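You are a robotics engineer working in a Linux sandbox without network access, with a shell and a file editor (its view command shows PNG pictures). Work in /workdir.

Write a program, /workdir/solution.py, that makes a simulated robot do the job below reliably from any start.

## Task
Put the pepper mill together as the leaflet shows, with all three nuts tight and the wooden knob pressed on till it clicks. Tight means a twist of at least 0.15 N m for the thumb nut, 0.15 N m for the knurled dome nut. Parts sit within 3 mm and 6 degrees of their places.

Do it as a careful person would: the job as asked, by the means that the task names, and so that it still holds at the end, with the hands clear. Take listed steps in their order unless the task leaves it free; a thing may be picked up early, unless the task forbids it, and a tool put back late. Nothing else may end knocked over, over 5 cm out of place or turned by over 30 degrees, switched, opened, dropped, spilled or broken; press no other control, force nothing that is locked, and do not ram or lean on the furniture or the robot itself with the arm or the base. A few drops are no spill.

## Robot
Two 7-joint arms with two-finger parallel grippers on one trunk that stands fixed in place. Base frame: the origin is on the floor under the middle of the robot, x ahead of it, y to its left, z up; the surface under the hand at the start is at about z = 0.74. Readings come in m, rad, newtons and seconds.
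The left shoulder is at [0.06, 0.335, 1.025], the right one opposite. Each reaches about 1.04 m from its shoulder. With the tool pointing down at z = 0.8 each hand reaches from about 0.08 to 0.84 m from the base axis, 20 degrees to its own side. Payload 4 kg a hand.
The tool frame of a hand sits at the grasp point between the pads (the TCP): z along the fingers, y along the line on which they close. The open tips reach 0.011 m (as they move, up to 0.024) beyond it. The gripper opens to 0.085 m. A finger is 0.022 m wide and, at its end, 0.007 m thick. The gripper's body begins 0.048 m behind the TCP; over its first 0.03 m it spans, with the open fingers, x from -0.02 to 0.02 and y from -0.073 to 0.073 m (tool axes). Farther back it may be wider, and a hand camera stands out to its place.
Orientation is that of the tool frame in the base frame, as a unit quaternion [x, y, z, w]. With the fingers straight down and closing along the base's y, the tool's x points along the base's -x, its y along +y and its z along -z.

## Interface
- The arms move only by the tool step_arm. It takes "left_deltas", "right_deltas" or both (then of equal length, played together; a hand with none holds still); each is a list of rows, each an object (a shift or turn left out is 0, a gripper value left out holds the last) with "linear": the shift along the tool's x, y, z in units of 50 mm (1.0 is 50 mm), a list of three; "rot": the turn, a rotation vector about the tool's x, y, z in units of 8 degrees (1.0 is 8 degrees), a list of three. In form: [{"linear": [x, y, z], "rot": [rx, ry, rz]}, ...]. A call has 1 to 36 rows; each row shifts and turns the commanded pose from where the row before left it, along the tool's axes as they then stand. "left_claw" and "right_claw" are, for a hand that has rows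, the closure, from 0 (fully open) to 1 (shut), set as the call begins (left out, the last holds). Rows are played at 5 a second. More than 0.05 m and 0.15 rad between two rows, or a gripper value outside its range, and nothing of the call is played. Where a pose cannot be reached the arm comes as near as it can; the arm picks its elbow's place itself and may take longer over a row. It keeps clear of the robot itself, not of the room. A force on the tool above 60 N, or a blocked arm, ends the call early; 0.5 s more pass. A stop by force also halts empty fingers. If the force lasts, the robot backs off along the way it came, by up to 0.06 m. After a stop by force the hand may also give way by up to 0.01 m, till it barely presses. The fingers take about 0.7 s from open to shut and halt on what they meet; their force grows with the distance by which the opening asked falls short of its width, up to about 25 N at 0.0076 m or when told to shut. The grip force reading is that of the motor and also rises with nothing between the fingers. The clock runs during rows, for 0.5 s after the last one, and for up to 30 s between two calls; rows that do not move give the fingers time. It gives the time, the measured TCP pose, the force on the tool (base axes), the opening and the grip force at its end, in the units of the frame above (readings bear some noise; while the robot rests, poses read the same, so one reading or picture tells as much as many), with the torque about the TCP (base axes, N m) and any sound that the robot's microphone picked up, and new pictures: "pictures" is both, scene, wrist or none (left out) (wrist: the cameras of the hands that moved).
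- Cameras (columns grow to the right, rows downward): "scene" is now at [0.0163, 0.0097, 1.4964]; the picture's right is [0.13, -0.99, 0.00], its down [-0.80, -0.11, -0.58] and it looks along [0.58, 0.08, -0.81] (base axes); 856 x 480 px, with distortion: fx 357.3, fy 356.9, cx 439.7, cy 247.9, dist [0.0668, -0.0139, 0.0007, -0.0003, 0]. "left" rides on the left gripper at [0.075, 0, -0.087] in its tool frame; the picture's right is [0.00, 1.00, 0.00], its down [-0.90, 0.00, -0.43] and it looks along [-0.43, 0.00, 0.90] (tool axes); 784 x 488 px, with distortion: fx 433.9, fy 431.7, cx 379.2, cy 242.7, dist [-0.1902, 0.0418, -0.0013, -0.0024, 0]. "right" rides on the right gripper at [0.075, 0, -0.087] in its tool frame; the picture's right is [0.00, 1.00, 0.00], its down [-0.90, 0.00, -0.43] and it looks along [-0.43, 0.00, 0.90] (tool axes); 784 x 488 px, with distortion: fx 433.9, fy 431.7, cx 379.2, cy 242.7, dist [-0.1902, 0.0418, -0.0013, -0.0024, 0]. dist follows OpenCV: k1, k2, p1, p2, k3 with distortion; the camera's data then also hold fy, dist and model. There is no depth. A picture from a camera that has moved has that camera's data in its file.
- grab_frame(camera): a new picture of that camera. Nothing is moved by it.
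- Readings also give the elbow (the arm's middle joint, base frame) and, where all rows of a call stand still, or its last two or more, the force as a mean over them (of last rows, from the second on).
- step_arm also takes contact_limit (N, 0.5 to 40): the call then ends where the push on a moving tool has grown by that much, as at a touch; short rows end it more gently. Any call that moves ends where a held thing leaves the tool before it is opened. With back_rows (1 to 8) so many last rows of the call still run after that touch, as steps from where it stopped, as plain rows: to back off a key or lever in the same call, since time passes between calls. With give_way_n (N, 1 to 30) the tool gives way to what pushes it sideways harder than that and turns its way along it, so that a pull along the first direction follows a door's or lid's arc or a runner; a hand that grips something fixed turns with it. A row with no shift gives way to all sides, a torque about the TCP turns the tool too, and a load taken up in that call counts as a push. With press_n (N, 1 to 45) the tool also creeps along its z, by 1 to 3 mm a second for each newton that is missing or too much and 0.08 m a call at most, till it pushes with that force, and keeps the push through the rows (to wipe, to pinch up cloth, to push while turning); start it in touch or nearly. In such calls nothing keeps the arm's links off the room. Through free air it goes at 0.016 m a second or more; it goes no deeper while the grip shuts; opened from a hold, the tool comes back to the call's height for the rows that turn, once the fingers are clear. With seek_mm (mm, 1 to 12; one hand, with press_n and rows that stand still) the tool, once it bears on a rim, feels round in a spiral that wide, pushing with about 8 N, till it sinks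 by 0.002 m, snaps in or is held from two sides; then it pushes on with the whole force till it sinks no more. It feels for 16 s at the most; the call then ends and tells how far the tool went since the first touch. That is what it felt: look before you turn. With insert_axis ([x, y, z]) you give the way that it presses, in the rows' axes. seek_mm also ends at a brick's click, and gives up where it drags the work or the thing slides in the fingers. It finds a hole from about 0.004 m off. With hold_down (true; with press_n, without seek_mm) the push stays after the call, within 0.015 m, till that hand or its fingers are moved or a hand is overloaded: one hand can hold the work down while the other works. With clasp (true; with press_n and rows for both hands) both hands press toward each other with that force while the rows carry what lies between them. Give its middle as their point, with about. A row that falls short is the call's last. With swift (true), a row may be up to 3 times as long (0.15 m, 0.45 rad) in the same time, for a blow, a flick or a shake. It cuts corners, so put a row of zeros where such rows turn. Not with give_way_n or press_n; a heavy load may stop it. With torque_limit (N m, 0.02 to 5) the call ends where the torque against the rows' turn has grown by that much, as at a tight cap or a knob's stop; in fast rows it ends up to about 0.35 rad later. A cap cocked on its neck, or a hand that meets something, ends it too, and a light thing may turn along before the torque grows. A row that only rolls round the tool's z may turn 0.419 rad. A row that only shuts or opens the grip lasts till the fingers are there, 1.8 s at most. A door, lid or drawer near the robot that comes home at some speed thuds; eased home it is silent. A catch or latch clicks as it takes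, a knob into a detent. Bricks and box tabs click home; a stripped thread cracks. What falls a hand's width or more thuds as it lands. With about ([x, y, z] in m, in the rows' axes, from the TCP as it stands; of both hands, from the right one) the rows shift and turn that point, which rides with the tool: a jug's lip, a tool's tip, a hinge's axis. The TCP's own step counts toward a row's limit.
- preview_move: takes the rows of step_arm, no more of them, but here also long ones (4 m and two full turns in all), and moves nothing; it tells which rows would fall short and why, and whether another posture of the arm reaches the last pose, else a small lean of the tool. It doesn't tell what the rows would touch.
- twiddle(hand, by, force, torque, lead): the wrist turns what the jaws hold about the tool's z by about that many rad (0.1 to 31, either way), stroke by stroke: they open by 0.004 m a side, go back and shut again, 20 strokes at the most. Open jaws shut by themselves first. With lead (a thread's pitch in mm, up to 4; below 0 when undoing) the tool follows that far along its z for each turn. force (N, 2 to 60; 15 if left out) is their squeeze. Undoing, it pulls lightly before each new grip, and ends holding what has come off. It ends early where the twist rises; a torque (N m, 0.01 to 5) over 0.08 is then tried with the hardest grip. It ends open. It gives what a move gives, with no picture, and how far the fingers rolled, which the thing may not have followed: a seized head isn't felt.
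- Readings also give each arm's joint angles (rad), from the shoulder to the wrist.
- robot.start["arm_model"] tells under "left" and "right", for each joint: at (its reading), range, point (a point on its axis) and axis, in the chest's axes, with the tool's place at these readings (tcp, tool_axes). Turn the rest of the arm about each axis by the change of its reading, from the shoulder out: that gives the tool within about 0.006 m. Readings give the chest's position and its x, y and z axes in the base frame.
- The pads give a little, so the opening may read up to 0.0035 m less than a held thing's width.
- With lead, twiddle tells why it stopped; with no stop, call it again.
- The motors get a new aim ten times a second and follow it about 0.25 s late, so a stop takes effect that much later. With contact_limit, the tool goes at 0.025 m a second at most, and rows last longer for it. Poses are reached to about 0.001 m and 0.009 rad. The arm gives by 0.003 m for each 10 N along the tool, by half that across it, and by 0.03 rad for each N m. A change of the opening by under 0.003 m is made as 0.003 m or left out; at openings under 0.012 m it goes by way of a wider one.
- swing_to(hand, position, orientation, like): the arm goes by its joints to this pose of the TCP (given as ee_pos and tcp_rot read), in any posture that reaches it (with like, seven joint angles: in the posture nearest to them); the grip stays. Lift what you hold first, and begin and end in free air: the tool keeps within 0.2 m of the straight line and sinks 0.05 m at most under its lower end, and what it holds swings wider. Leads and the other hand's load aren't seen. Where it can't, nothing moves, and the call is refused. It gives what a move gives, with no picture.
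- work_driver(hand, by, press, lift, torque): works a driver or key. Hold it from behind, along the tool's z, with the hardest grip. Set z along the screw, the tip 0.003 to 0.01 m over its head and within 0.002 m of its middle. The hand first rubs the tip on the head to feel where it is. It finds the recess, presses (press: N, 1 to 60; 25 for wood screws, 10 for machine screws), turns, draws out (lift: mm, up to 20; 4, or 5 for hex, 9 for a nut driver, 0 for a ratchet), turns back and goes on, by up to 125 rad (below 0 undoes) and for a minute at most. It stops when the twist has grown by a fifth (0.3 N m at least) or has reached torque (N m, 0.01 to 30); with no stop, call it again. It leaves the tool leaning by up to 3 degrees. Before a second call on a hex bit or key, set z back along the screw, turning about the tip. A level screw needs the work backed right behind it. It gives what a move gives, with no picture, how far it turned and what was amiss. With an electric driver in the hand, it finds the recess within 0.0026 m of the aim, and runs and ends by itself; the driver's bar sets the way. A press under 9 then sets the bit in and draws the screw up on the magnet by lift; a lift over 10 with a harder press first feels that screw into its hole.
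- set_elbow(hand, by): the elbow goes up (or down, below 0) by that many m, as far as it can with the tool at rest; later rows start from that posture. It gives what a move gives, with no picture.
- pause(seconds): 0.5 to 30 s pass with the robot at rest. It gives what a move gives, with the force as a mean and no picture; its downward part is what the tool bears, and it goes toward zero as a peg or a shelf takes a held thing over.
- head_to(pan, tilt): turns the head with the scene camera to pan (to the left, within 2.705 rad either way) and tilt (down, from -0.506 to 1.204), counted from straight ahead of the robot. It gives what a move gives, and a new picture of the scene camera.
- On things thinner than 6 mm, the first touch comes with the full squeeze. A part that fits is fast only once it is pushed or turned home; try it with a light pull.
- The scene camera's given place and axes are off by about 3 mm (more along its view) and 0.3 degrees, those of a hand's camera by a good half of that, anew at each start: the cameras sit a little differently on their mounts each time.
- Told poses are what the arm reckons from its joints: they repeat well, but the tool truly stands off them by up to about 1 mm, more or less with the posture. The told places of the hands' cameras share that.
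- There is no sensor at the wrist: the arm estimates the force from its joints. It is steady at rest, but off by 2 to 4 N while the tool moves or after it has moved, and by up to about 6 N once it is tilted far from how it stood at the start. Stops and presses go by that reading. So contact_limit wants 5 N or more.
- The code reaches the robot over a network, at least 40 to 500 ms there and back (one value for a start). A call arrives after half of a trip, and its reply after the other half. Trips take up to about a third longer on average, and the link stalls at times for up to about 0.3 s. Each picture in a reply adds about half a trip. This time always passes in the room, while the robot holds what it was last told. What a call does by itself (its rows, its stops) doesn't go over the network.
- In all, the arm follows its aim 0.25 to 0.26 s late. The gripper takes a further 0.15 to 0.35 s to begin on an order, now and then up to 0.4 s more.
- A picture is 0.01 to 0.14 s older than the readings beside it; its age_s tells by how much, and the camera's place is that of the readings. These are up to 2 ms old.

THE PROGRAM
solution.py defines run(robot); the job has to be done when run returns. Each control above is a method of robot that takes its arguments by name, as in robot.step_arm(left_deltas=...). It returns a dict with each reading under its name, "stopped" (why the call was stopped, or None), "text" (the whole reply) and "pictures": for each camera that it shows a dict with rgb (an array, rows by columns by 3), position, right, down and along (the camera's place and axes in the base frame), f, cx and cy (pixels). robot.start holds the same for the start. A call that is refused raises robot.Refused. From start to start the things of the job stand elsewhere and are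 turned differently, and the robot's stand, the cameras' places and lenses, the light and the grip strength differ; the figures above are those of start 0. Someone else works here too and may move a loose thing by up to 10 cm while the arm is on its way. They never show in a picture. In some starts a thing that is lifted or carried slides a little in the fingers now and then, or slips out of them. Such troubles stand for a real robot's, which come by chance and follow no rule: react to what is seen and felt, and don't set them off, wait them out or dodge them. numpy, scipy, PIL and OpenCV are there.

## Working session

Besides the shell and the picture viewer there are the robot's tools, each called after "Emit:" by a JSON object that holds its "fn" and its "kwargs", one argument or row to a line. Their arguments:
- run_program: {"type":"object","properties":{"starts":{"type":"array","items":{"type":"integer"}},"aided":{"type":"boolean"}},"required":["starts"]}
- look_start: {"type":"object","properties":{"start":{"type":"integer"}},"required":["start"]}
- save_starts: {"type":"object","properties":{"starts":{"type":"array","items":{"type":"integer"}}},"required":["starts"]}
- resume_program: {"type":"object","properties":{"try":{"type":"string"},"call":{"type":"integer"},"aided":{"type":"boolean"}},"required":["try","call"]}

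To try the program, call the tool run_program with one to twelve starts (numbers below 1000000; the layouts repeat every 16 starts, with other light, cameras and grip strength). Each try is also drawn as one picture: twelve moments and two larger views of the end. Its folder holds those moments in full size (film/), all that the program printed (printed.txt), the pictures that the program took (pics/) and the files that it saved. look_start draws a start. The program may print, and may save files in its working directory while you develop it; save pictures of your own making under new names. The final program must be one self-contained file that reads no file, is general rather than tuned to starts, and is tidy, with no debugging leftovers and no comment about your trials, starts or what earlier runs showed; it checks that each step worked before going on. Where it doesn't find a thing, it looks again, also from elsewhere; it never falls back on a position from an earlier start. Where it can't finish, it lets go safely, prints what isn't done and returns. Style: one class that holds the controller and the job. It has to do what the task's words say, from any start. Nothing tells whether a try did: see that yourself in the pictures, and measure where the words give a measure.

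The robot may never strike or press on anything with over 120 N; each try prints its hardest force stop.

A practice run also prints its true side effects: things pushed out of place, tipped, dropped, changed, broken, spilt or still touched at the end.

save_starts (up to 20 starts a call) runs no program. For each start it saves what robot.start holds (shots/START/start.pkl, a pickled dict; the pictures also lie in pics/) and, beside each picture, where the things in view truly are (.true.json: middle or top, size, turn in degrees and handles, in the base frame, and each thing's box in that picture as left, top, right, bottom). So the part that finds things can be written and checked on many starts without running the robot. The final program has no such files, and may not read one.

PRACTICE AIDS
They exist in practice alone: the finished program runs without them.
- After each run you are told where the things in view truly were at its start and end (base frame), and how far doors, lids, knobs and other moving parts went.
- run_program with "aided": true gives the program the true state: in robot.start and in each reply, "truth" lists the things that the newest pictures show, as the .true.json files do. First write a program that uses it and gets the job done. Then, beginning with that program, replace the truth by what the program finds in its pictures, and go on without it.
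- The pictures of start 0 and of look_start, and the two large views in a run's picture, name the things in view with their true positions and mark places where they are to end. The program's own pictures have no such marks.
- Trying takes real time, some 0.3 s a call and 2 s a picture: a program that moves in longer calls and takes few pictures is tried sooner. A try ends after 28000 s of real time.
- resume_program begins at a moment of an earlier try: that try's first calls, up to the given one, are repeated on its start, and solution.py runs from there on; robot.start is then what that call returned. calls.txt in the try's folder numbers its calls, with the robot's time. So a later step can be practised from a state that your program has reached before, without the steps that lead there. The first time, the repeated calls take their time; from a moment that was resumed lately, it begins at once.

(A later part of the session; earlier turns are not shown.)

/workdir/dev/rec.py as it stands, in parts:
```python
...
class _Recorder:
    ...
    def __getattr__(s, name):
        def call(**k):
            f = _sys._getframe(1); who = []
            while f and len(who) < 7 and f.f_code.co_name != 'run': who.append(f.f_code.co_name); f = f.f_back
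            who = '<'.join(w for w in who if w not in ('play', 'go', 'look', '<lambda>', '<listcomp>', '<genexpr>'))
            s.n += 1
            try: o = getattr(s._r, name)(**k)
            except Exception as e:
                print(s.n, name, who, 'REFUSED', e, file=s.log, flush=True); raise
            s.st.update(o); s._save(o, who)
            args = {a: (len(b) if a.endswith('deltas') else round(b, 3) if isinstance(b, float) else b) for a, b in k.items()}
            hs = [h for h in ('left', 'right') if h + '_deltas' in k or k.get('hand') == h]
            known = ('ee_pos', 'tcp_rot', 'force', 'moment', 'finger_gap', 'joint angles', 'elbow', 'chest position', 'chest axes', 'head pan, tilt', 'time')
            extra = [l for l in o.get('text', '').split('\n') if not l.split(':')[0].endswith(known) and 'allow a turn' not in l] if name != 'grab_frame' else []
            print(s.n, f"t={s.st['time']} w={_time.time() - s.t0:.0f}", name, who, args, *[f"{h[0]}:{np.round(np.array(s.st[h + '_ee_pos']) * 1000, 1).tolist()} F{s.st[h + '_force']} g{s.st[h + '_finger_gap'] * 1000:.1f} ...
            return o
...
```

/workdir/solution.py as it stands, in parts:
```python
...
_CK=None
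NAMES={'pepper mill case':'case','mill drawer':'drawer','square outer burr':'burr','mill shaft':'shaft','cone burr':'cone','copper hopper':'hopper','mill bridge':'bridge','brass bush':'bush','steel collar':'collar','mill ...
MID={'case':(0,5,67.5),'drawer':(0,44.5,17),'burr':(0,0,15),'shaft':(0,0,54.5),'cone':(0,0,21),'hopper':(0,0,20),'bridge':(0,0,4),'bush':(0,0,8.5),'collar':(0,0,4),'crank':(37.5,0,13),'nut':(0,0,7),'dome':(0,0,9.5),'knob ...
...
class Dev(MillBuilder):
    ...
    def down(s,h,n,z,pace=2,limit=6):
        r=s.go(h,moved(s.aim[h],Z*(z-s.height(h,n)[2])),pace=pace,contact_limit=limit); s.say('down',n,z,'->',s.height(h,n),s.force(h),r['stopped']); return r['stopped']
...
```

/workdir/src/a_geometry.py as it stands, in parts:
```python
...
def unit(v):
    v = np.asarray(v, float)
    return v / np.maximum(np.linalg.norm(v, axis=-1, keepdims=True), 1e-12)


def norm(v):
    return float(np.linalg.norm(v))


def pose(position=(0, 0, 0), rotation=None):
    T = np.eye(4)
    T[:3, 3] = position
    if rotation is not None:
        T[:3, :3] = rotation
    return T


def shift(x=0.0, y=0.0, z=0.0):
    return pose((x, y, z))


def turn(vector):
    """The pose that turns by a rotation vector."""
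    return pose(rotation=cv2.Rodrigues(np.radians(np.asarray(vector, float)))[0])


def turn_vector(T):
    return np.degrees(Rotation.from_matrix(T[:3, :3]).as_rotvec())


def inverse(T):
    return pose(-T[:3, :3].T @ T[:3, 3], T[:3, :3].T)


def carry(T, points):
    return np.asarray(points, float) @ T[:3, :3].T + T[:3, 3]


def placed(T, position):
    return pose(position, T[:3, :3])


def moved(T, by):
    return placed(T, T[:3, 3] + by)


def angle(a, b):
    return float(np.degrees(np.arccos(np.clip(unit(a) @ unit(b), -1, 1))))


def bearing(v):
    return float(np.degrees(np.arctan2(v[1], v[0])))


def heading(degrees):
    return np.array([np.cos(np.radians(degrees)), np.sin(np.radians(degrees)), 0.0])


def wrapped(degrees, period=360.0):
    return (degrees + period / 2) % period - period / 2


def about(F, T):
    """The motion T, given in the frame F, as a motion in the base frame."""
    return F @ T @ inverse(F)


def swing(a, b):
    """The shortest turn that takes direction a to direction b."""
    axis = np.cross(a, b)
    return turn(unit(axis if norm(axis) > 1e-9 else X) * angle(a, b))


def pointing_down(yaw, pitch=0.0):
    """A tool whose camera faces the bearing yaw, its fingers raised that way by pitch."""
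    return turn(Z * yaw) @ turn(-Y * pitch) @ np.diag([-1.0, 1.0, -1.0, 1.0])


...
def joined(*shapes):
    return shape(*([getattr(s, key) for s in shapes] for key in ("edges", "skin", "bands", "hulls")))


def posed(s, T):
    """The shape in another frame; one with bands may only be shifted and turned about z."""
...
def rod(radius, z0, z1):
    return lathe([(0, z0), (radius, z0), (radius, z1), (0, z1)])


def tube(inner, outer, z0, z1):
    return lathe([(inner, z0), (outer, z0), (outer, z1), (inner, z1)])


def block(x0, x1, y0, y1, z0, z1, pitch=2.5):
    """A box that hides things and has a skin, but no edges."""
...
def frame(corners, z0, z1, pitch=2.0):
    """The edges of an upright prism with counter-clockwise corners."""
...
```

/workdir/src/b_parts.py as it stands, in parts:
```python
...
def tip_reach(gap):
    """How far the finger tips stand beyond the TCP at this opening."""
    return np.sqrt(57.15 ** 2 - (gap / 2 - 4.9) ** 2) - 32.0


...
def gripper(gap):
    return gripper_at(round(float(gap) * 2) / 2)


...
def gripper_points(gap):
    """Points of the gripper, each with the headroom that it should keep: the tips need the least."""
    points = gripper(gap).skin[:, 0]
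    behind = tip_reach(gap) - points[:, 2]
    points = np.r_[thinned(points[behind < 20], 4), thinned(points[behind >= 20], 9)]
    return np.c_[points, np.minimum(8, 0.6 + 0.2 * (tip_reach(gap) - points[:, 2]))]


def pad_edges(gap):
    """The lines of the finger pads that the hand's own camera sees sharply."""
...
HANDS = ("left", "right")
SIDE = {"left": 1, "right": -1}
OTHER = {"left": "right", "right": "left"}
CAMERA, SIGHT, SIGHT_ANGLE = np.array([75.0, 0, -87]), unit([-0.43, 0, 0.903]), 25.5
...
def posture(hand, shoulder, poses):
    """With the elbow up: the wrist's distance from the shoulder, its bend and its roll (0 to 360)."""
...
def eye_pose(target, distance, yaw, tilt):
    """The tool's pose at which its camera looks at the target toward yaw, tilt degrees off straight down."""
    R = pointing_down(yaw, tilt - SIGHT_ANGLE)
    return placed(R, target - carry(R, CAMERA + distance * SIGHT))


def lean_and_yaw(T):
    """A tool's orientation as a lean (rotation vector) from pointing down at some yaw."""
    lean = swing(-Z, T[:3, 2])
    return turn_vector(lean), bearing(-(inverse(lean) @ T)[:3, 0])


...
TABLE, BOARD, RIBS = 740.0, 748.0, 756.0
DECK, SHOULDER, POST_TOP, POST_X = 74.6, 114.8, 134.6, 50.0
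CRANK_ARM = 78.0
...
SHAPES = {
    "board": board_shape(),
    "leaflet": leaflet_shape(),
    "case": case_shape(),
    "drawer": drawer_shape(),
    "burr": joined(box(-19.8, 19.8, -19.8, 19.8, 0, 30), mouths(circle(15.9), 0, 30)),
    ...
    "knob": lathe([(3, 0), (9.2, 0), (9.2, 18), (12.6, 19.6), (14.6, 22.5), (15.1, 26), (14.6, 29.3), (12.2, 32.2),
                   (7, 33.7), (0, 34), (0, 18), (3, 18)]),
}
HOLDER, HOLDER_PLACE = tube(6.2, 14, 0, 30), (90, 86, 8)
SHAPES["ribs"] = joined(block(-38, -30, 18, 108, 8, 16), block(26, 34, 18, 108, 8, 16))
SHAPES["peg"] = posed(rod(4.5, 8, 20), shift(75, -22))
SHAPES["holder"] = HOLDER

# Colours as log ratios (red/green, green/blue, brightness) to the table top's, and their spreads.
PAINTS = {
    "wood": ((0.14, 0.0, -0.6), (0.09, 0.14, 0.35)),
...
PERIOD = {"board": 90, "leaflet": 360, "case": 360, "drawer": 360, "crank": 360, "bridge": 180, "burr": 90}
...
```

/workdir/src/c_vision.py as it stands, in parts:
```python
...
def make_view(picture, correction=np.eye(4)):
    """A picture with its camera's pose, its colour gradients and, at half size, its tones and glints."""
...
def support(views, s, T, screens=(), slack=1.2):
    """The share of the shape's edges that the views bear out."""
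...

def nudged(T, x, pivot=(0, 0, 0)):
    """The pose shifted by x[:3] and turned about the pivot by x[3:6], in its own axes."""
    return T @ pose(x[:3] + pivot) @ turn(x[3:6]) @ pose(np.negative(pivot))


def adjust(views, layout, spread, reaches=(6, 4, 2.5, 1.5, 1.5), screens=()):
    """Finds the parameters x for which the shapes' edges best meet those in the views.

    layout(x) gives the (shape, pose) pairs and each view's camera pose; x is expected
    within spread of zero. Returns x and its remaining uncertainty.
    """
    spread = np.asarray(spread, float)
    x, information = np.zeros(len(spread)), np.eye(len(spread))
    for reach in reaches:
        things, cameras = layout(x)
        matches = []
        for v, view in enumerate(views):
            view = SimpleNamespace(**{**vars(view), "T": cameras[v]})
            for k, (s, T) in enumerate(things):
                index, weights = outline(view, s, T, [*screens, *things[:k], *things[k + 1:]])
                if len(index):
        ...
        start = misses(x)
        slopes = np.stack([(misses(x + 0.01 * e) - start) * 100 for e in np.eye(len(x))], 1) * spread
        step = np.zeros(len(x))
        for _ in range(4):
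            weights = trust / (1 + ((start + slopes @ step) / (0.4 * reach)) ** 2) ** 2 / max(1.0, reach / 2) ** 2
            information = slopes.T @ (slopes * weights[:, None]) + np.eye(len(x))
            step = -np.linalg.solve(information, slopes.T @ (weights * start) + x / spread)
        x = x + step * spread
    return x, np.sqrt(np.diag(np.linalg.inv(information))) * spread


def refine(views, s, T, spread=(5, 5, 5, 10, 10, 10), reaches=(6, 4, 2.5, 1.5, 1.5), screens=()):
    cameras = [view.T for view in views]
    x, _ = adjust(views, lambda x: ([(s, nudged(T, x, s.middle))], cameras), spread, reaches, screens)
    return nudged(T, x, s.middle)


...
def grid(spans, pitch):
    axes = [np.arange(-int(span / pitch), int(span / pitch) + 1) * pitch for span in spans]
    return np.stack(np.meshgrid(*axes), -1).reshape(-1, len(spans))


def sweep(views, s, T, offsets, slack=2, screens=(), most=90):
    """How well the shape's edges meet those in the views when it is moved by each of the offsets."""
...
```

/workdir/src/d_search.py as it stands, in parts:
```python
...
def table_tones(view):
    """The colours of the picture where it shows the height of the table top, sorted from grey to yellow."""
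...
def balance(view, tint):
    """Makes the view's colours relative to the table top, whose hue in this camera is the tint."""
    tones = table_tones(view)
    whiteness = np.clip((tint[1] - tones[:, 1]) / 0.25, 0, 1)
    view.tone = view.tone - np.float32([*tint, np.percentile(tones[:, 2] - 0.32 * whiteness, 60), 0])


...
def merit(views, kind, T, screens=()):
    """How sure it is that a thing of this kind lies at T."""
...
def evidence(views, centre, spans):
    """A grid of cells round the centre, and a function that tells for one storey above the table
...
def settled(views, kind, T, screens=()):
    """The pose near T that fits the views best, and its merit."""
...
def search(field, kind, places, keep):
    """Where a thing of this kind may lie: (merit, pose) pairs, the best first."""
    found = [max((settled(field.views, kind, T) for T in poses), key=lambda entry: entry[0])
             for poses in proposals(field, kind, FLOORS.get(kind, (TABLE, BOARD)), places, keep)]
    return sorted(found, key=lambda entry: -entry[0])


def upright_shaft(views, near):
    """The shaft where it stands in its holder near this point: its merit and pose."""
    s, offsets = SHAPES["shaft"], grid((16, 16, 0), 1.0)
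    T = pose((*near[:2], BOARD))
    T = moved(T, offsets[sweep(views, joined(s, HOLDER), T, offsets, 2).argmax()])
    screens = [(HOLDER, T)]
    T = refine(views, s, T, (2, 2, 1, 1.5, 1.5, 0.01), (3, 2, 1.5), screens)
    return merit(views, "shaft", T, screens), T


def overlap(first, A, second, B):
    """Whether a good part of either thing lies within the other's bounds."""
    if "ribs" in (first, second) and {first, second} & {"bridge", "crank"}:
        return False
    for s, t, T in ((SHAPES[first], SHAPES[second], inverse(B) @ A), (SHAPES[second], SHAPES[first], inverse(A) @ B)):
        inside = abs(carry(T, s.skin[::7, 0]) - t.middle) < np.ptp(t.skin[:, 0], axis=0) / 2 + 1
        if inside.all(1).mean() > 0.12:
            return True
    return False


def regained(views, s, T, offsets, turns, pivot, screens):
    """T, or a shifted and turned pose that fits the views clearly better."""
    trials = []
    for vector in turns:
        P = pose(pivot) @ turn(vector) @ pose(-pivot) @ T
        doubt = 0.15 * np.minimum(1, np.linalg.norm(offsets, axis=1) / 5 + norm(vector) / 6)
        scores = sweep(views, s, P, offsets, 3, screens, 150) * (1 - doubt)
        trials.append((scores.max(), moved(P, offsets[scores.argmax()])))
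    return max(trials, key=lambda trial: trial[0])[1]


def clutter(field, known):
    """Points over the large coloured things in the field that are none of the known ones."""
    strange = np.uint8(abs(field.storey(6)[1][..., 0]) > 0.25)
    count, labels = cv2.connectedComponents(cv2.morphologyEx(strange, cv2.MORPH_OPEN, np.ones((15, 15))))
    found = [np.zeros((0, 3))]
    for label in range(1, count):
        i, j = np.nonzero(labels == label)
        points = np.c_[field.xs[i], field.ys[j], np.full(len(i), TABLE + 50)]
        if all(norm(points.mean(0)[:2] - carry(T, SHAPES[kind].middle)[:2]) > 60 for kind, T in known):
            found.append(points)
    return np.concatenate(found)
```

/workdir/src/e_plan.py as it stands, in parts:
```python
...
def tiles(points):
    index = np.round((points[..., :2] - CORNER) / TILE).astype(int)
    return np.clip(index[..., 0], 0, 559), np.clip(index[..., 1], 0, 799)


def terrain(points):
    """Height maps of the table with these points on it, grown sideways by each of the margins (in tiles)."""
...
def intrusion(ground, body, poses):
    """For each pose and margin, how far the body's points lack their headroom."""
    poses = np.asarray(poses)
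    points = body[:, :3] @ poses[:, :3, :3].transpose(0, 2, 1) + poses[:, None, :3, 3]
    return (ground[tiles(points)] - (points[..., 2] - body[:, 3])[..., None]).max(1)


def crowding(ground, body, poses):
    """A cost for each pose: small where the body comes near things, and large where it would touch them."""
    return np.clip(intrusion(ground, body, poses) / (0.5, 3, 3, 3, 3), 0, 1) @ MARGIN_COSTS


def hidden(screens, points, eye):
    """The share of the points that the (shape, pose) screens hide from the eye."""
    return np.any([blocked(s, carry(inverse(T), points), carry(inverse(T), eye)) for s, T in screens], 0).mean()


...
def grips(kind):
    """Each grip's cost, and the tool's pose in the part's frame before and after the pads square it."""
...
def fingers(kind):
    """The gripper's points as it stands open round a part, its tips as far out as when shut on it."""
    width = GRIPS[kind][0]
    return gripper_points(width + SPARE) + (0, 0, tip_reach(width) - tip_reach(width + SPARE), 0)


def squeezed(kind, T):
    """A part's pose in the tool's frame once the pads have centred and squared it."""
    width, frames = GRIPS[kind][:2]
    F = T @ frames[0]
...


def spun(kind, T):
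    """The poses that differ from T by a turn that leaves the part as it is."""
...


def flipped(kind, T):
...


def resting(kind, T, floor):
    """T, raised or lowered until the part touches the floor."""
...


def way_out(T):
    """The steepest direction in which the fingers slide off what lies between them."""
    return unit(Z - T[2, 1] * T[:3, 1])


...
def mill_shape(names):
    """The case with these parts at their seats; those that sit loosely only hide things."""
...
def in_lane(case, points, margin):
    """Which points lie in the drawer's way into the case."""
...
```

```bash
cd /workdir && python3 - <<'EOF'
def sub(f, a, b):
    s = open(f).read(); assert s.count(a) == 1, (f, a, s.count(a)); open(f, 'w').write(s.replace(a, b))

sub('src/c_vision.py', '''def nudged(T, x, pivot=(0, 0, 0)):
    """The pose shifted by x[:3] and turned about the pivot by x[3:6], in its own axes."""
    return T @ pose(x[:3] + pivot) @ turn(x[3:6]) @ pose(np.negative(pivot))
''', '''def nudge(F, x):
    """The motion that turns about the frame F by x[3:6] and shifts along it by x[:3]."""
    return about(F, pose(x[:3]) @ turn(x[3:6]))
''')
sub('src/c_vision.py', '''def refine(views, s, T, spread=(5, 5, 5, 10, 10, 10), reaches=(6, 4, 2.5, 1.5, 1.5), screens=()):
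    cameras = [view.T for view in views]
    x, _ = adjust(views, lambda x: ([(s, nudged(T, x, s.middle))], cameras), spread, reaches, screens)
    return nudged(T, x, s.middle)
''', '''def refine(views, s, T, spread, reaches, screens=(), F=None):
    """The pose near T that fits the views; the spread is in the frame F, else about the shape's middle."""
    cameras, F = [view.T for view in views], T @ pose(s.middle) if F is None else F
    return nudge(F, adjust(views, lambda x: ([(s, nudge(F, x) @ T)], cameras), spread, reaches, screens)) @ T
''')
sub('src/c_vision.py', '''    within spread of zero. Returns x and its remaining uncertainty.
    """
    spread = np.asarray(spread, float)
    x, information = np.zeros(len(spread)), np.eye(len(spread))''', '''    within spread of zero.
    """
    spread = np.asarray(spread, float)
    x = np.zeros(len(spread))''')
sub('src/c_vision.py', '''    return x, np.sqrt(np.diag(np.linalg.inv(information))) * spread
''', '''    return x
''')
sub('src/c_vision.py', 'def adjust(views, layout, spread, reaches=(6, 4, 2.5, 1.5, 1.5), screens=()):', 'def adjust(views, layout, spread, reaches, screens=()):')

s = open('src/d_search.py').read()
a = s.index('def regained('); b = s.index('def clutter(')
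s = s[:a] + s[b:]
s = s.replace('''    if "ribs" in (first, second) and {first, second} & {"bridge", "crank"}:
        return False
''', '''    if {first, second} in ({"rib", "bridge"}, {"rib", "crank"}, {"holder", "shaft"}):
        return False
''')
s += '''# ---------------------------------------------------------------- gauging the mill

# How things may have moved: the likely spread of their shift and turn, and the widest shifts and turns to try.
FREEDOMS = {
    "case": ((3, 3, 1, 0.2, 0.2, 2), (15, 15, 0), [Z * a for a in range(-9, 10, 3)]),
    "held": ((2, 0.7, 2, 1.5, 4, 1.5), (12, 0, 12), [Y * a for a in range(-16, 17, 8)]),
    "resting": ((2, 2, 2, 2, 2, 2), (6, 6, 9), [0 * Z]),
    "shaft": ((0.5, 0.5, 0.7, 1.5, 1.5, 0.05), (0, 0, 0), list(grid((5, 5, 0), 1.6))),
    "crank": ((0.8, 0.8, 0.8, 1.5, 3, 3), (0, 0, 0), list(grid((0, 9, 21), 3))),
}


def regained(views, s, T, F, freedom, screens):
    """The best fit near T, unless one farther off is clearly better."""
    spread, spans, turns = FREEDOMS[freedom]
    offsets, trials = grid(spans, 1.5) @ F[:3, :3].T, []
    for vector in turns:
        P = about(F, turn(vector)) @ T
        scores = sweep(views, s, P, offsets, 3, screens, 150)
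        trials.append((scores.max(), moved(P, offsets[scores.argmax()])))
    far = max(trials, key=lambda trial: trial[0])[1]
    near, far = (refine(views, s, P, spread, (4, 2.5, 1.5), screens, F) for P in (T, far))
    return far if support(views, s, far, screens) > 1.15 * support(views, s, near, screens) + 0.02 else near


def gauged(views, things):
    """Fits the mill and the parts on and over it to two views; returns their poses and supports.

    Each thing is a shape, its pose, a frame relative to that pose, and its freedom in that frame.
    The mill comes first, and all but what is held ride on it. The second camera may be a little off.
    """
    shapes, poses, frames, freedoms = map(list, zip(*things))
    rides = [k > 0 and freedom != "held" for k, freedom in enumerate(freedoms)]

    def others(k):
        return [(s, T) for j, (s, T) in enumerate(zip(shapes, poses)) if j != k]

    def regain(k):
        T = regained(views, shapes[k], poses[k], poses[k] @ frames[k], freedoms[k], others(k))
        change = T @ inverse(poses[k])
        poses[:] = [change @ P if j == k or k == 0 and rides[j] else P for j, P in enumerate(poses)]

    def moved_by(x):
        moves = [nudge(T @ F, x[6 + 6 * k:]) if len(x) > 6 + 6 * k else np.eye(4)
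                 for k, (T, F) in enumerate(zip(poses, frames))]
        now = [(moves[0] @ move if riding else move) @ T for move, riding, T in zip(moves, rides, poses)]
        return now, [views[0].T, nudge(poses[0] @ shift(z=110), x) @ views[1].T]

    def fit_together(count, camera_spread):
        def layout(x):
            now, cameras = moved_by(x)
            return list(zip(shapes, now))[:count], cameras
        spread = np.concatenate([camera_spread, *(FREEDOMS[freedom][0] for freedom in freedoms[:count])])
        x = adjust(views, layout, spread, (5, 3, 2, 1.5), list(zip(shapes, poses))[count:])
        poses[:], (_, views[1].T) = moved_by(x)

    regain(0)
    fit_together(1, (1.5, 1.5, 1.5, 0.3, 0.3, 0.3))
    for k in range(1, len(things)):
        regain(k)
    fit_together(len(things), (1, 1, 1, 0.2, 0.2, 0.2))
    return poses, [support(views, s, T, others(k)) for k, (s, T) in enumerate(zip(shapes, poses))]


'''
open('src/d_search.py', 'w').write(s)

sub('src/b_parts.py', '''SHAPES["ribs"] = joined(block(-38, -30, 18, 108, 8, 16), block(26, 34, 18, 108, 8, 16))
SHAPES["peg"] = posed(rod(4.5, 8, 20), shift(75, -22))
SHAPES["holder"] = HOLDER
''', '')
sub('src/b_parts.py', '''                   (7, 33.7), (0, 34), (0, 18), (3, 18)]),
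}
HOLDER, HOLDER_PLACE = tube(6.2, 14, 0, 30), (90, 86, 8)
''', '''                   (7, 33.7), (0, 34), (0, 18), (3, 18)]),
    "holder": tube(6.2, 14, 0, 30),
    "peg": rod(4.5, 0, 12),
    "rib": block(-4, 4, -45, 45, 0, 8),
}

# What is fixed on the board that holds the shaft, and on the one that bears the bridge.
HOLDER_PLACE, PEG_PLACE, RIB_PLACES = shift(90, 86, 8), shift(75, -22, 8), (shift(-34, 63, 8), shift(30, 63, 8))
''')
sub('src/d_search.py', '''def upright_shaft(views, near):
    """The shaft where it stands in its holder near this point: its merit and pose."""
    s, offsets = SHAPES["shaft"], grid((16, 16, 0), 1.0)
    T = pose((*near[:2], BOARD))
    T = moved(T, offsets[sweep(views, joined(s, HOLDER), T, offsets, 2).argmax()])
    screens = [(HOLDER, T)]
''', '''def upright_shaft(views, T):
    """The shaft where it stands in its holder near T: its merit and pose."""
    s, offsets = SHAPES["shaft"], grid((16, 16, 0), 1.0)
    T = moved(T, offsets[sweep(views, joined(s, SHAPES["holder"]), T, offsets, 2).argmax()])
    screens = [(SHAPES["holder"], T)]
''')
sub('src/a_geometry.py', '''def swing(a, b):''', '''def levelled(T, z):
    """T set upright at the height z."""
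    return shift(*T[:2, 3], z) @ turn(Z * bearing(T[:3, 0]))


def swing(a, b):''')
EOF
cat > src/k_control.py <<'EOF'
# ---------------------------------------------------------------- the controller and the job

OPEN = 85.0
PARKED = {hand: placed(pointing_down(-70 * SIDE[hand]), (350, 500 * SIDE[hand], 1040)) for hand in HANDS}
FIELD = (620, 50), (360, 580)
RIVALS = {"nut": "bush", "bush": "nut"}
ATTEMPTS = 6


def best(entries):
    """Of (merit, ...) tuples, the one with the highest merit."""
    return max(entries, key=lambda entry: entry[0])


class MillBuilder:
    """Drives both arms and puts the pepper mill together. A step that fails raises RuntimeError."""

    def __init__(self, robot):
        self.robot = robot
        self.state = dict(robot.start)
        self.aim = {hand: self.tool(hand) for hand in HANDS}
        chest = np.array(robot.start["chest position"]) * 1000
        self.shoulder = {hand: chest + np.array(robot.start["arm_model"][hand]["point"][1]) * 1000 for hand in HANDS}
        self.mount = {hand: np.eye(4) for hand in HANDS}  # how each camera truly sits
        self.tint = {}  # the table's hue in each camera
        self.surveys = 0
        self.case = None
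        self.fixtures = []  # (kind, pose) of what stays on the table
        self.clutter = np.zeros((0, 3))
        self.loose = []  # the parts that lie about, each with its kind and pose
        self.refuted = []  # sightings that a close look did not bear out
        self.held = None
        self.fitted = {}  # for each step's part, its pose in the case's frame
        self.clicked = False

    # ------------------------------------------------------------ readings

    def note(self, reply):
        self.state.update(reply)
        return reply

    def tool(self, hand):
        return pose(np.array(self.state[hand + "_ee_pos"]) * 1000,
                    Rotation.from_quat(self.state[hand + "_tcp_rot"]).as_matrix())

    def gap(self, hand):
        return self.state[hand + "_finger_gap"] * 1000

    def holds(self, hand, width):
        return max(1.2, width - 4.5) < self.gap(hand) < width + 3.5

    def free_hands(self):
        return [hand for hand in HANDS if not self.held or self.held.hand != hand]

    def look(self, hand, screens=()):
        """A new view from the hand's camera, in which the grippers and the screens hide things."""
        view = make_view(self.note(self.robot.grab_frame(camera=hand))["pictures"][hand], self.mount[hand])
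        view.screens = [*((gripper(self.gap(each)), self.tool(each)) for each in HANDS), *screens]
        view.tool = self.tool(hand)
        view.n = self.robot.n  #D
        if hand in self.tint:
            balance(view, self.tint[hand])
        return view

    def calibrate(self, hand, views):
        """Finds how the hand's camera truly sits, from the finger pads in its pictures, and its tint."""
        pads, told = pad_edges(self.gap(hand)), inverse(views[0].tool) @ views[0].told
        own = [SimpleNamespace(**{**vars(view), "T": told, "screens": []}) for view in views]
        sideways = grid((5, 5, 0), 0.2) @ told[:3, :3].T
        trials = [(sweep(own, pads, pose(depth * told[:3, 2]), sideways, 1, most=200), depth)
                  for depth in np.arange(-4, 4.1, 0.8)]
        _, scores, depth = best((scores.max(), scores, depth) for scores, depth in trials)
        tool = refine(own, pads, pose(depth * told[:3, 2] + sideways[scores.argmax()]),
                      (2, 2, 2, 0.15, 0.15, 0.15), (2, 1.5, 1.5))
        self.mount[hand] = inverse(told) @ inverse(tool) @ told
        tones = np.concatenate([table_tones(view) for view in views])
        self.tint[hand] = np.median(tones[tones[:, 1] > np.percentile(tones[:, 1], 45)], 0)[:2]
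        self.say("calibrate", hand, support(own, pads, tool), self.mount[hand][:3, 3], self.tint[hand])  #D
        for view in views:
            view.T = view.told @ self.mount[hand]
            balance(view, self.tint[hand])

    # ------------------------------------------------------------ what stands where

    def mill(self):
        """The case and what is fitted to it, as (kind, pose) pairs."""
        if self.case is None:
            return []
        return [("case", self.case), *((STEPS[name].kind, self.case @ T) for name, T in self.fitted.items())]

    def screens(self, mill=True):
        """The tall things, as (shape, pose) pairs."""
        tall = [(kind, T) for kind, T in self.fixtures if kind in ("leaflet", "holder")]
        return [(SHAPES[kind], T) for kind, T in tall + (self.mill() if mill else [])]

    def ground(self, without=None, extra=()):
        """The terrain of all known things but one, and of the extra sets of points."""
        things = [*self.fixtures, *self.mill(), *((part.kind, part.T) for part in self.loose if part is not without)]
        return terrain(np.concatenate([self.clutter, *extra, *(carry(T, SHAPES[kind].skin[:, 0]) for kind, T in things)]))

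    def vacant(self, kind, T, parts):
        """Whether a thing of this kind can lie at T, given the parts that are known."""
        taken = [(other, P) for other, P in self.fixtures if other not in ("leaflet", "board")]
        taken += [("case", self.case), *((part.kind, part.T) for part in parts)]
        return not any(overlap(kind, T, *other) for other in taken)

    # ------------------------------------------------------------ moving

    def effort(self, hand, poses):
        """A cost for each pose: nothing where it is easy for the arm, and large where it is out of reach."""
        stretch, bend, roll = posture(hand, self.shoulder[hand], poses)
        strain = np.max([0 * bend, (stretch - 670) / 52, (330 - stretch) / 60, (bend - 100) / 13, (35 - bend) / 20,
                         (abs(roll - 180) - 135) / 29], 0)
        return 2 * strain ** 2 + 100 * (strain > 0.92)

    def path(self, hand, goals, pace=46.0, turn_pace=8.0):
        """Poses a row apart through the goals; the hand rolls the way its wrist allows."""
        T, poses = self.aim[hand], []
        roll = 180 - np.degrees(self.state[hand + "_joint angles"][6])
        for goal in goals:
            (lean0, yaw0), (lean1, yaw1) = lean_and_yaw(T), lean_and_yaw(goal)
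            short, ways = wrapped(yaw1 - yaw0), []
            far = abs(short) > 12 or norm(goal[:2, 3] - T[:2, 3]) > 100 or norm(lean1 - lean0) > 20
            for spin in (short, short - np.copysign(360, short))[:1 + far]:
                count = max(1, int(np.ceil(max(norm(goal[:3, 3] - T[:3, 3]) / pace,
                                               np.hypot(spin, norm(lean1 - lean0)) / turn_pace))))
                way = [placed(turn(lean0 + t * (lean1 - lean0)) @ pointing_down(yaw0 + t * spin),
                              T[:3, 3] + t * (goal[:3, 3] - T[:3, 3])) for t in np.arange(1, count + 1) / count]
                end = np.unwrap([roll, *posture(hand, self.shoulder[hand], way)[2]], period=360)[-1]
                ways.append((-abs(end - 180), end, way))
            _, roll, way = best(ways)
            poses += way
            T = goal
        return poses

    def play(self, paths, openings=None, **options):
        """Runs the hands along their paths; returns the last reply."""
        length = max(map(len, paths.values()))
        for first in range(0, length, 36):
            orders, aims = {}, dict(self.aim)
            for hand, poses in paths.items():
                rows = orders[hand + "_deltas"] = []
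                for i in range(first, min(length, first + 36)):
                    goal = poses[i] if i < len(poses) else aims[hand]
                    delta, aims[hand] = inverse(aims[hand]) @ goal, goal
                    rows.append({"linear": (delta[:3, 3] / 50).tolist(), "rot": (turn_vector(delta) / 8).tolist()})
                if openings and hand in openings:
                    orders[hand + "_claw"] = float(np.clip(1 - openings[hand] / OPEN, 0, 1))
            reply = self.note(self.robot.step_arm(**orders, **options))
            for hand in paths:
                self.aim[hand] = aims[hand] if not reply["stopped"] and self.is_at(hand, aims[hand]) else self.tool(hand)
            if reply["stopped"]:
                break
        return reply

    def is_at(self, hand, T, slack=1.0):
        miss = inverse(T) @ self.tool(hand)
        return norm(miss[:3, 3]) < 5 * slack and norm(turn_vector(miss)) < 2.5 * slack

    def go(self, hand, *goals, pace=15.0, **options):
        return self.play({hand: self.path(hand, goals, pace)}, **options)

    def set_fingers(self, hand, opening):
        self.play({hand: [self.aim[hand]]}, {hand: opening})

    def steer(self, hand, goal, pace=5.0, limit=6.0):
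        """Feels its way to the goal, aiming off by what the arm now misses its aim by."""
        aim, tool = self.aim[hand], self.tool(hand)
        goal = placed(aim @ inverse(tool) @ goal, goal[:3, 3] + np.clip(aim[:3, 3] - tool[:3, 3], -2, 2))
        return self.play({hand: self.path(hand, [goal], pace, 2.0)}, contact_limit=limit)

    def route(self, hand, goal, opening, ground):
        """A path that rises, crosses over all things at the least height, and comes down on the goal."""
        start, body = self.aim[hand], gripper_points(round(opening))
        if hand not in self.free_hands():
            load = carry(self.held.T, SHAPES[self.held.part.kind].skin[::9, 0])
            body = np.r_[body, np.c_[load, np.full(len(load), 4.0)]]
        for level in goal[2, 3] + np.arange(0, 241, 20):
            up, over = (placed(T, (*T[:2, 3], max(T[2, 3], level))) for T in (start, goal))
            across = self.path(hand, [up, over])[len(self.path(hand, [up])) - 1:]
            if intrusion(ground, body, across)[:, -1].max() < -16:
                break
        return self.path(hand, [up, up, over, over, goal])

    def travel(self, goals, openings=None, exact=True):
        """Takes the hands through free air to their goals."""
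        ground = self.ground()
        widths = {hand: self.gap(hand) for hand in HANDS} | (openings or {})
        for _ in range(2):
            goals = {hand: goal for hand, goal in goals.items()
                     if not self.is_at(hand, goal) or abs(widths[hand] - self.gap(hand)) > 4}
            if not goals:
                return
            reply = self.play({hand: self.route(hand, goal, widths[hand], ground) for hand, goal in goals.items()},
                              openings)
            if reply["stopped"]:
                raise RuntimeError(reply["stopped"])
            if not exact:
                return
        if not all(self.is_at(hand, goal, 2.0) for hand, goal in goals.items()):
            raise RuntimeError("an arm fell short of its goal")

    def park(self, *hands):
        self.travel({hand: PARKED[hand] for hand in hands}, exact=False)

    def bring(self, hand, goal, opening=None):
        """Takes one hand to its goal, with the other out of its way."""
        self.park(OTHER[hand])
        self.travel({hand: goal}, None if opening is None else {hand: opening})

    def let_go(self, hand, width, distance=40):
        """Opens the fingers round what they hold and draws them off it."""
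        self.set_fingers(hand, width + SPARE)
        self.go(hand, moved(self.aim[hand], distance * way_out(self.aim[hand])), pace=10)

EOF
cat > src/l_find.py <<'EOF'
    # ------------------------------------------------------------ finding the parts

    def overview(self):
        """Views of the whole table from both hands; each time from a little elsewhere."""
        sway = 45 * heading(135 * self.surveys) * bool(self.surveys)
        self.surveys += 1
        views = {hand: [] for hand in HANDS}
        for x, tilt, order in ((400, 10, HANDS), (600, 18, HANDS[::-1]), (780, 32, HANDS)):
            for inner in order:
                targets = {hand: sway + (x, 45 + SIDE[hand] * (140 if hand == inner else 380), TABLE) for hand in HANDS}
                goals = {hand: eye_pose(target, 370, bearing(target - self.shoulder[hand]) + 35 * SIDE[hand], tilt)
                         for hand, target in targets.items()}
                self.travel(goals, {hand: OPEN for hand in self.free_hands()}, exact=False)
                for hand in HANDS:
                    views[hand].append(self.look(hand))
        for hand in HANDS:
            if hand not in self.tint:
                self.calibrate(hand, views[hand])
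        return views["left"] + views["right"]

    def chart(self, field):
        """Finds the leaflet, the two boards and what is fixed on them."""
        boards = [levelled(T, TABLE) for _, T in search(field, "board", 2, 1)]
        corners = [(k, T) for k, board in enumerate(boards) for T in spun("board", board)]
        _, shaft, k, board = best((*upright_shaft(field.views, T @ HOLDER_PLACE), k, T) for k, T in corners)
        bridge = search(field, "bridge", 2, 2)[0][1][:3, 3]
        ribbed = min(spun("board", boards[1 - k]), key=lambda T: norm(carry(T, 90 * Y) - bridge))
        self.fixtures = [("leaflet", search(field, "leaflet", 1, 2)[0][1]), ("board", board), ("board", ribbed),
                         ("holder", levelled(shaft, BOARD)), ("peg", board @ PEG_PLACE),
                         *(("rib", ribbed @ place) for place in RIB_PLACES)]

    def survey(self):
        """Looks over the whole table for the case and for all parts that are still loose."""
        views = self.overview()
        field = evidence(views, *FIELD)
        score, case = search(field, "case", 2, 2)[0]
        self.say("survey case", score, case[:3, 3], bearing(case[:3, 0]))  #D
        if score < 0.2:
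            raise RuntimeError("the case was not found")
        self.case = levelled(case, TABLE)
        if not self.fixtures:
            self.chart(field)
        for view in views:
            view.screens += self.screens()
        field = evidence(views, *FIELD)
        wanted = [step.kind for name, step in STEPS.items() if name not in self.fitted]
        if self.held:
            wanted.remove(self.held.part.kind)
        sightings = [(score, kind, T) for kind in dict.fromkeys(wanted)
                     for score, T in search(field, kind, 3 + 2 * (kind in ("nut", "bush", "dome", "cone")), 3)]
        if "shaft" in wanted:
            score, T = upright_shaft(views, dict(self.fixtures)["holder"])
            sightings.append((1.5 * score, "shaft", T))
        self.loose = []
        for score, kind, T in sorted(sightings, key=lambda sighting: -sighting[0]):
            refuted = any(part.kind == kind and overlap(kind, T, kind, part.T) for part in self.refuted)
            if kind in wanted and score > 0.1 and self.vacant(kind, T, self.loose):
                if not refuted or self.surveys % 3 == 0:
                    wanted.remove(kind)
                    self.loose.append(SimpleNamespace(kind=kind, T=T))
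                    self.say("survey", kind, score, self.where(kind, T))  #D
        self.clutter = clutter(field, [*self.mill(), *((part.kind, part.T) for part in self.loose)])

    def study(self, target, distance, screens):
        """Two views of the target from different sides, by whichever free hand sees it best."""
        ground, probes, choices = self.ground(), target + grid((14, 14, 0), 14), []
        options = np.array(list(product((0, 50, 110), range(0, 360, 20), (12, 28, 42))))
        poses = np.array([eye_pose(target, distance + farther, yaw, tilt) for farther, yaw, tilt in options])
        eyes = np.array([carry(T, CAMERA) for T in poses])
        costs = options[:, 0] / 60 + abs(options[:, 2] - 28) / 40
        costs += 100 * (intrusion(ground, gripper_points(OPEN), poses)[:, -1] > -10)
        costs += [6 * hidden(screens, probes, eye) for eye in eyes]
        sights = unit(eyes - target)
        alike = np.maximum(0, 38 - np.degrees(np.arccos(np.clip(sights @ sights.T, -1, 1)))) / 6
        for hand in self.free_hands():
            single = costs + self.effort(hand, poses) + abs(target[1] - self.shoulder[hand][1]) / 1000
            rolls = posture(hand, self.shoulder[hand], poses)[2]
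            start = abs(rolls - 180 + np.degrees(self.state[hand + "_joint angles"][6]))
            pairs = single[:, None] + single + alike + (start[:, None] + abs(rolls[:, None] - rolls)) / 400
            choices.append((-pairs.min(), hand, np.unravel_index(pairs.argmin(), pairs.shape)))
        _, hand, pair = best(choices)
        self.park(OTHER[hand])
        views = []
        for k in pair:
            self.travel({hand: poses[k]}, {hand: OPEN}, exact=False)
            views.append(self.look(hand, screens))
        return views

    def match(self, views, part):
        """The part's pose in close views, where it was or within reach of there; None if it is not seen."""
        kind, others = part.kind, [other for other in self.loose if other is not part]
        field = evidence(views, carry(part.T, SHAPES[kind].middle), (130, 130))
        score, T = settled(views, kind, part.T)
        sightings = [(1.1 * score, T), *(entry for entry in search(field, kind, 3, 3) if self.vacant(kind, entry[1], others))]
        self.say("match", kind, *(f"{score:.2f} {self.where(kind, T)} |" for score, T in sightings[:3]))  #D
        for score, T in sorted(sightings, key=lambda sighting: -sighting[0]):
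            rival = settled(views, RIVALS[kind], T)[0] if kind in RIVALS else 0
            self.say("rival", rival) if rival else None  #D
            if score > max(0.25, rival):
                return T
        return None

    def inspect(self, part):
        """Looks at the part closely, following it if it has been moved; returns the views if it is found."""
        s, farther = SHAPES[part.kind], 0
        for _ in range(4):
            middle = carry(part.T, s.middle)
            views = self.study(middle, 170 + 0.55 * np.ptp(s.skin[:, 0], axis=0).max() + farther, self.screens())
            T = self.match(views, part)
            if T is None and farther:
                break
            if T is not None:
                part.T = T
                if not farther and norm(carry(T, s.middle) - middle) < 35:
                    self.recheck(views, [other for other in self.loose if other is not part], middle)
                    return views
            farther = 130 if T is None else 0
        return None

    def recheck(self, views, parts, centre):
        """Improves the poses of those parts that lie near the centre of close views."""
        for part in parts:
            if norm(carry(part.T, SHAPES[part.kind].middle) - centre) < 110 and part.kind != "shaft":
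                score, T = settled(views, part.kind, part.T)
                if score > 0.4:
                    part.T = T

    def find(self, kind):
        """A loose part of this kind, and close views of it."""
        for looked in range(3):
            if looked:
                self.survey()
            for part in [part for part in self.loose if part.kind == kind]:
                views = self.inspect(part)
                if views:
                    return part, views
                self.refuted.append(part)
                self.forget(part)
        raise RuntimeError(f"the {kind} was not found")

    def forget(self, part):
        self.loose = [other for other in self.loose if other is not part]

    def find_case(self):
        middle = carry(self.case, 70 * Z)
        views = self.study(middle, 330, self.screens(mill=False))
        field = evidence(views, middle, (130, 130))
        score, T = best([settled(views, "case", self.case), *search(field, "case", 1, 2)])
        self.say("find case", score, T[:3, 3] - self.case[:3, 3])  #D
        if score > 0.2:
            self.case = levelled(T, TABLE)
        else:
            self.survey()

    # ------------------------------------------------------------ picking up and setting down

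    def handiness(self, hand, poses):
        """A cost for tool poses at the mill: the other hand's camera should see in between the fingers."""
        return 0.6 * (poses[:, :3, 1] @ self.case[:3, 0]) ** 2 + 0.12 * (1 - SIDE[hand] * poses[:, 1, 0])

    def plan(self, part, goals, entry):
        """The easiest way to take the part to one of the goals, which it comes to from the offset entry."""
        kind, ground, body = part.kind, self.ground(part), fingers(part.kind)
        starts = spun(kind, part.T)
        if kind in REVERSIBLE:
            starts = np.r_[starts, spun(kind, flipped(kind, part.T))]

        def costs(poses, offset):
            both = np.array([poses, poses])
            both[1, :, :3, 3] += offset
            lean = np.degrees(np.arccos(np.clip(-poses[:, 2, 2], -1, 1)))
            cost = np.array([self.effort(hand, both).max(0) for hand in HANDS]) + (lean / 55) ** 2 + 100 * (lean > 95)
            possible = cost.min(0) < 40
            if possible.any():
                cost[:, possible] += crowding(ground, body, poses[possible])
            return cost

        choice = SimpleNamespace(cost=20.0, hand=None)
        for cost, grip, squared in grips(kind):
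            if cost >= choice.cost:
                break
            here = costs(starts @ grip, 40 * Z)
            if cost + here.min() >= choice.cost:
                continue
            there = costs(goals @ squared, entry) + [self.handiness(hand, goals @ squared) for hand in HANDS]
            for hand, first, second in zip(HANDS, here, there):
                total = cost + first.min() + second.min() + abs(part.T[1, 3] - self.shoulder[hand][1]) / 1500
                if total < choice.cost:
                    choice = SimpleNamespace(cost=total, hand=hand, grip=grip,
                                             start=starts[first.argmin()], goal=goals[second.argmin()])
        self.say("plan", kind, choice.hand, choice.cost, *([self.told(choice.start @ choice.grip), "grip", choice.grip[:3, 3], "goal", self.told(choice.goal @ choice.grip)] if choice.hand else []))  #D
        return choice if choice.hand else None

    def sight(self, part, views):
        """Improves the part's pose with one more view, which has to show it."""
        s = SHAPES[part.kind]
        spin = 2 if part.kind in PERIOD else 0.01
        before = part.T  #D
        part.T = refine(views, s, part.T, (2, 2, 1.5, 1, 1, spin), (6, 4, 2.5, 1.5))
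        self.say("sight", part.kind, part.T[:3, 3] - before[:3, 3], *(support([view], s, part.T) for view in views))  #D
        if support(views[-1:], s, part.T) < 0.15:
            raise RuntimeError(f"the {part.kind} is no longer where it was")

    def take(self, part, views, choice):
        """Picks the part up as planned."""
        hand, width, part.T = choice.hand, GRIPS[part.kind][0], choice.start

        def above(rise):
            return moved(part.T @ choice.grip, rise * way_out(part.T @ choice.grip))

        self.bring(hand, above(55), width + SPARE)
        views = [*views, self.look(hand, self.screens())]
        self.sight(part, views)
        for rise in (14, 0):
            stopped = self.steer(hand, above(rise), limit=8)["stopped"]
            if stopped and not self.is_at(hand, above(rise), 0.6):
                self.steer(hand, above(rise), limit=8)
                if not self.is_at(hand, above(rise), 0.6):
                    raise RuntimeError(f"the fingers met something on their way to the {part.kind}")
        self.sight(part, [views[-1], self.look(hand, self.screens())])
        T = squeezed(part.kind, inverse(self.tool(hand)) @ part.T)
        self.set_fingers(hand, 0)
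        self.say("gripped", part.kind, self.gap(hand), T[:3, 3], inverse(choice.grip)[:3, 3])  #D
        if not self.holds(hand, width):
            self.let_go(hand, max(width, self.gap(hand)))
            raise RuntimeError(f"the fingers did not get the {part.kind}")
        self.forget(part)
        self.held = SimpleNamespace(hand=hand, part=part, T=T, spin=np.eye(4), setbacks=0)
        self.go(hand, moved(self.aim[hand], 40 * Z), pace=10)
        self.check_grip()

    def check_grip(self):
        if not self.holds(self.held.hand, GRIPS[self.held.part.kind][0]):
            raise RuntimeError(f"the {self.held.part.kind} slipped out of the fingers")

    def set_down(self, T):
        """Sets the held part down on the table at T."""
        hand, part = self.held.hand, self.held.part
        goal = T @ inverse(self.held.T)
        self.bring(hand, moved(goal, 45 * Z))
        for rise, pace in ((34, 5), (6, 4), (-3, 1.5)):
            self.steer(hand, moved(goal, rise * Z), pace)
        self.release()
        self.loose.append(part)

    def release(self):
        """Lets go of the held part where it is now."""
        held, self.held = self.held, None
        held.part.T = self.tool(held.hand) @ held.T
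        self.let_go(held.hand, GRIPS[held.part.kind][0])

    def free_spots(self, part):
        """The nearest few places on the bare table, out of the drawer's way, with room for part and fingers."""
        need = np.ptp(SHAPES[part.kind].skin[:, 0], axis=0).max() / 2 + 35
        room = TILE * cv2.distanceTransform(np.uint8(self.ground(part)[..., 0] <= TABLE), cv2.DIST_L2, 3)
        spots = grid((160, 400, 0), 40) + (480, 40, TABLE)
        spots = spots[(room[tiles(spots)] > need) & ~in_lane(self.case, spots, need)]
        remoteness = np.linalg.norm(spots - part.T[:3, 3], axis=1) + abs(spots[:, 0] - 480)
        return spots[np.argsort(remoteness)[:4]]

    def relay(self, part, views):
        """Moves the part to a free spot: upright if a grip allows that, else on its side."""
        kind, spots = part.kind, self.free_spots(part)
        tilts = [0] * (kind != "shaft") + [LYING[kind], -LYING[kind]] * 1 if kind in LYING else [0]
        for tilt in tilts if len(spots) else []:
            lying = resting(kind, turn(Y * tilt) @ pose(-SHAPES[kind].middle), 0)
            goals = np.array([pose(spot) @ turn(Z * yaw) @ lying for spot in spots for yaw in range(0, 360, 30)])
            choice = self.plan(part, goals, 45 * Z)
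            if choice:
                self.take(part, views, choice)
                self.set_down(choice.goal)
                return
        raise RuntimeError(f"no grip on the {kind} is within reach")

EOF
cat > src/m_job.py <<'EOF'
    # ------------------------------------------------------------ fitting the parts

    def watch(self, hand, target, beside):
        """Brings the hand's camera to see a point of the mill, clear of the other hand at the poses beside."""
        other, target = OTHER[hand], carry(self.case, target)
        body = gripper_points(round(self.gap(other) + SPARE))[:, :3]
        ground = self.ground(extra=[carry(T, body) for T in beside])
        screens = [*self.screens(), (gripper(self.gap(other)), beside[0])]
        if self.held:
            screens.append((SHAPES[self.held.part.kind], beside[0] @ self.held.T))
        options = np.array(list(product((240, 280, 330), range(-75, 76, 15), (48, 62, 72))))
        poses = np.array([eye_pose(target, distance, yaw - 90 * SIDE[hand], tilt) for distance, yaw, tilt in options])
        eyes = [carry(T, CAMERA) for T in poses]
        probes, sight = target + grid((8, 8, 4), 4), carry(beside[0], CAMERA) - target
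        costs = self.effort(hand, poses) + abs(options - (240, 0, 62)) @ (1 / 100, 1 / 200, 1 / 40)
        costs += 100 * (intrusion(ground, gripper_points(OPEN), poses)[:, -1] > 0)
        costs += [5 * hidden(screens, probes, eye) + max(0, 50 - angle(eye - target, sight)) / 15 for eye in eyes]
        self.say("watch", hand, options[costs.argmin()], costs.min())  #D
        self.travel({hand: poses[costs.argmin()]}, {hand: OPEN}, exact=False)

    def gauge(self, hand, name):
        """Measures with both cameras where the case stands and how the step's part sits, held or fitted.

        Returns the part's pose in the case's frame.
        """
        views = [self.look(each, self.screens(mill=False)) for each in (hand, OTHER[hand])]
        case, tool, held = levelled(self.case, TABLE), self.tool(hand), self.held
        names = [other for other in self.fitted if other in MOVING or other == name]
        things = [(mill_shape(tuple(other for other in self.fitted if other not in names)), case, np.eye(4), "case")]
        for other in names:
            freedom = other if other in FREEDOMS else "resting"
            things.append((SHAPES[STEPS[other].kind], case @ self.fitted[other], np.eye(4), freedom))
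        if held:
            self.check_grip()
            T = squeezed(held.part.kind, held.T)
            things.append((SHAPES[held.part.kind], tool @ T, inverse(T) @ shift(z=18), "held"))
        poses, supports = gauged(views, things)
        self.trace_gauge(name, views, things, poses, supports, names)  #D
        if supports[0] < 0.2:
            raise RuntimeError("the case is no longer where it was")
        if supports[-1 if held else 1 + names.index(name)] < 0.12:
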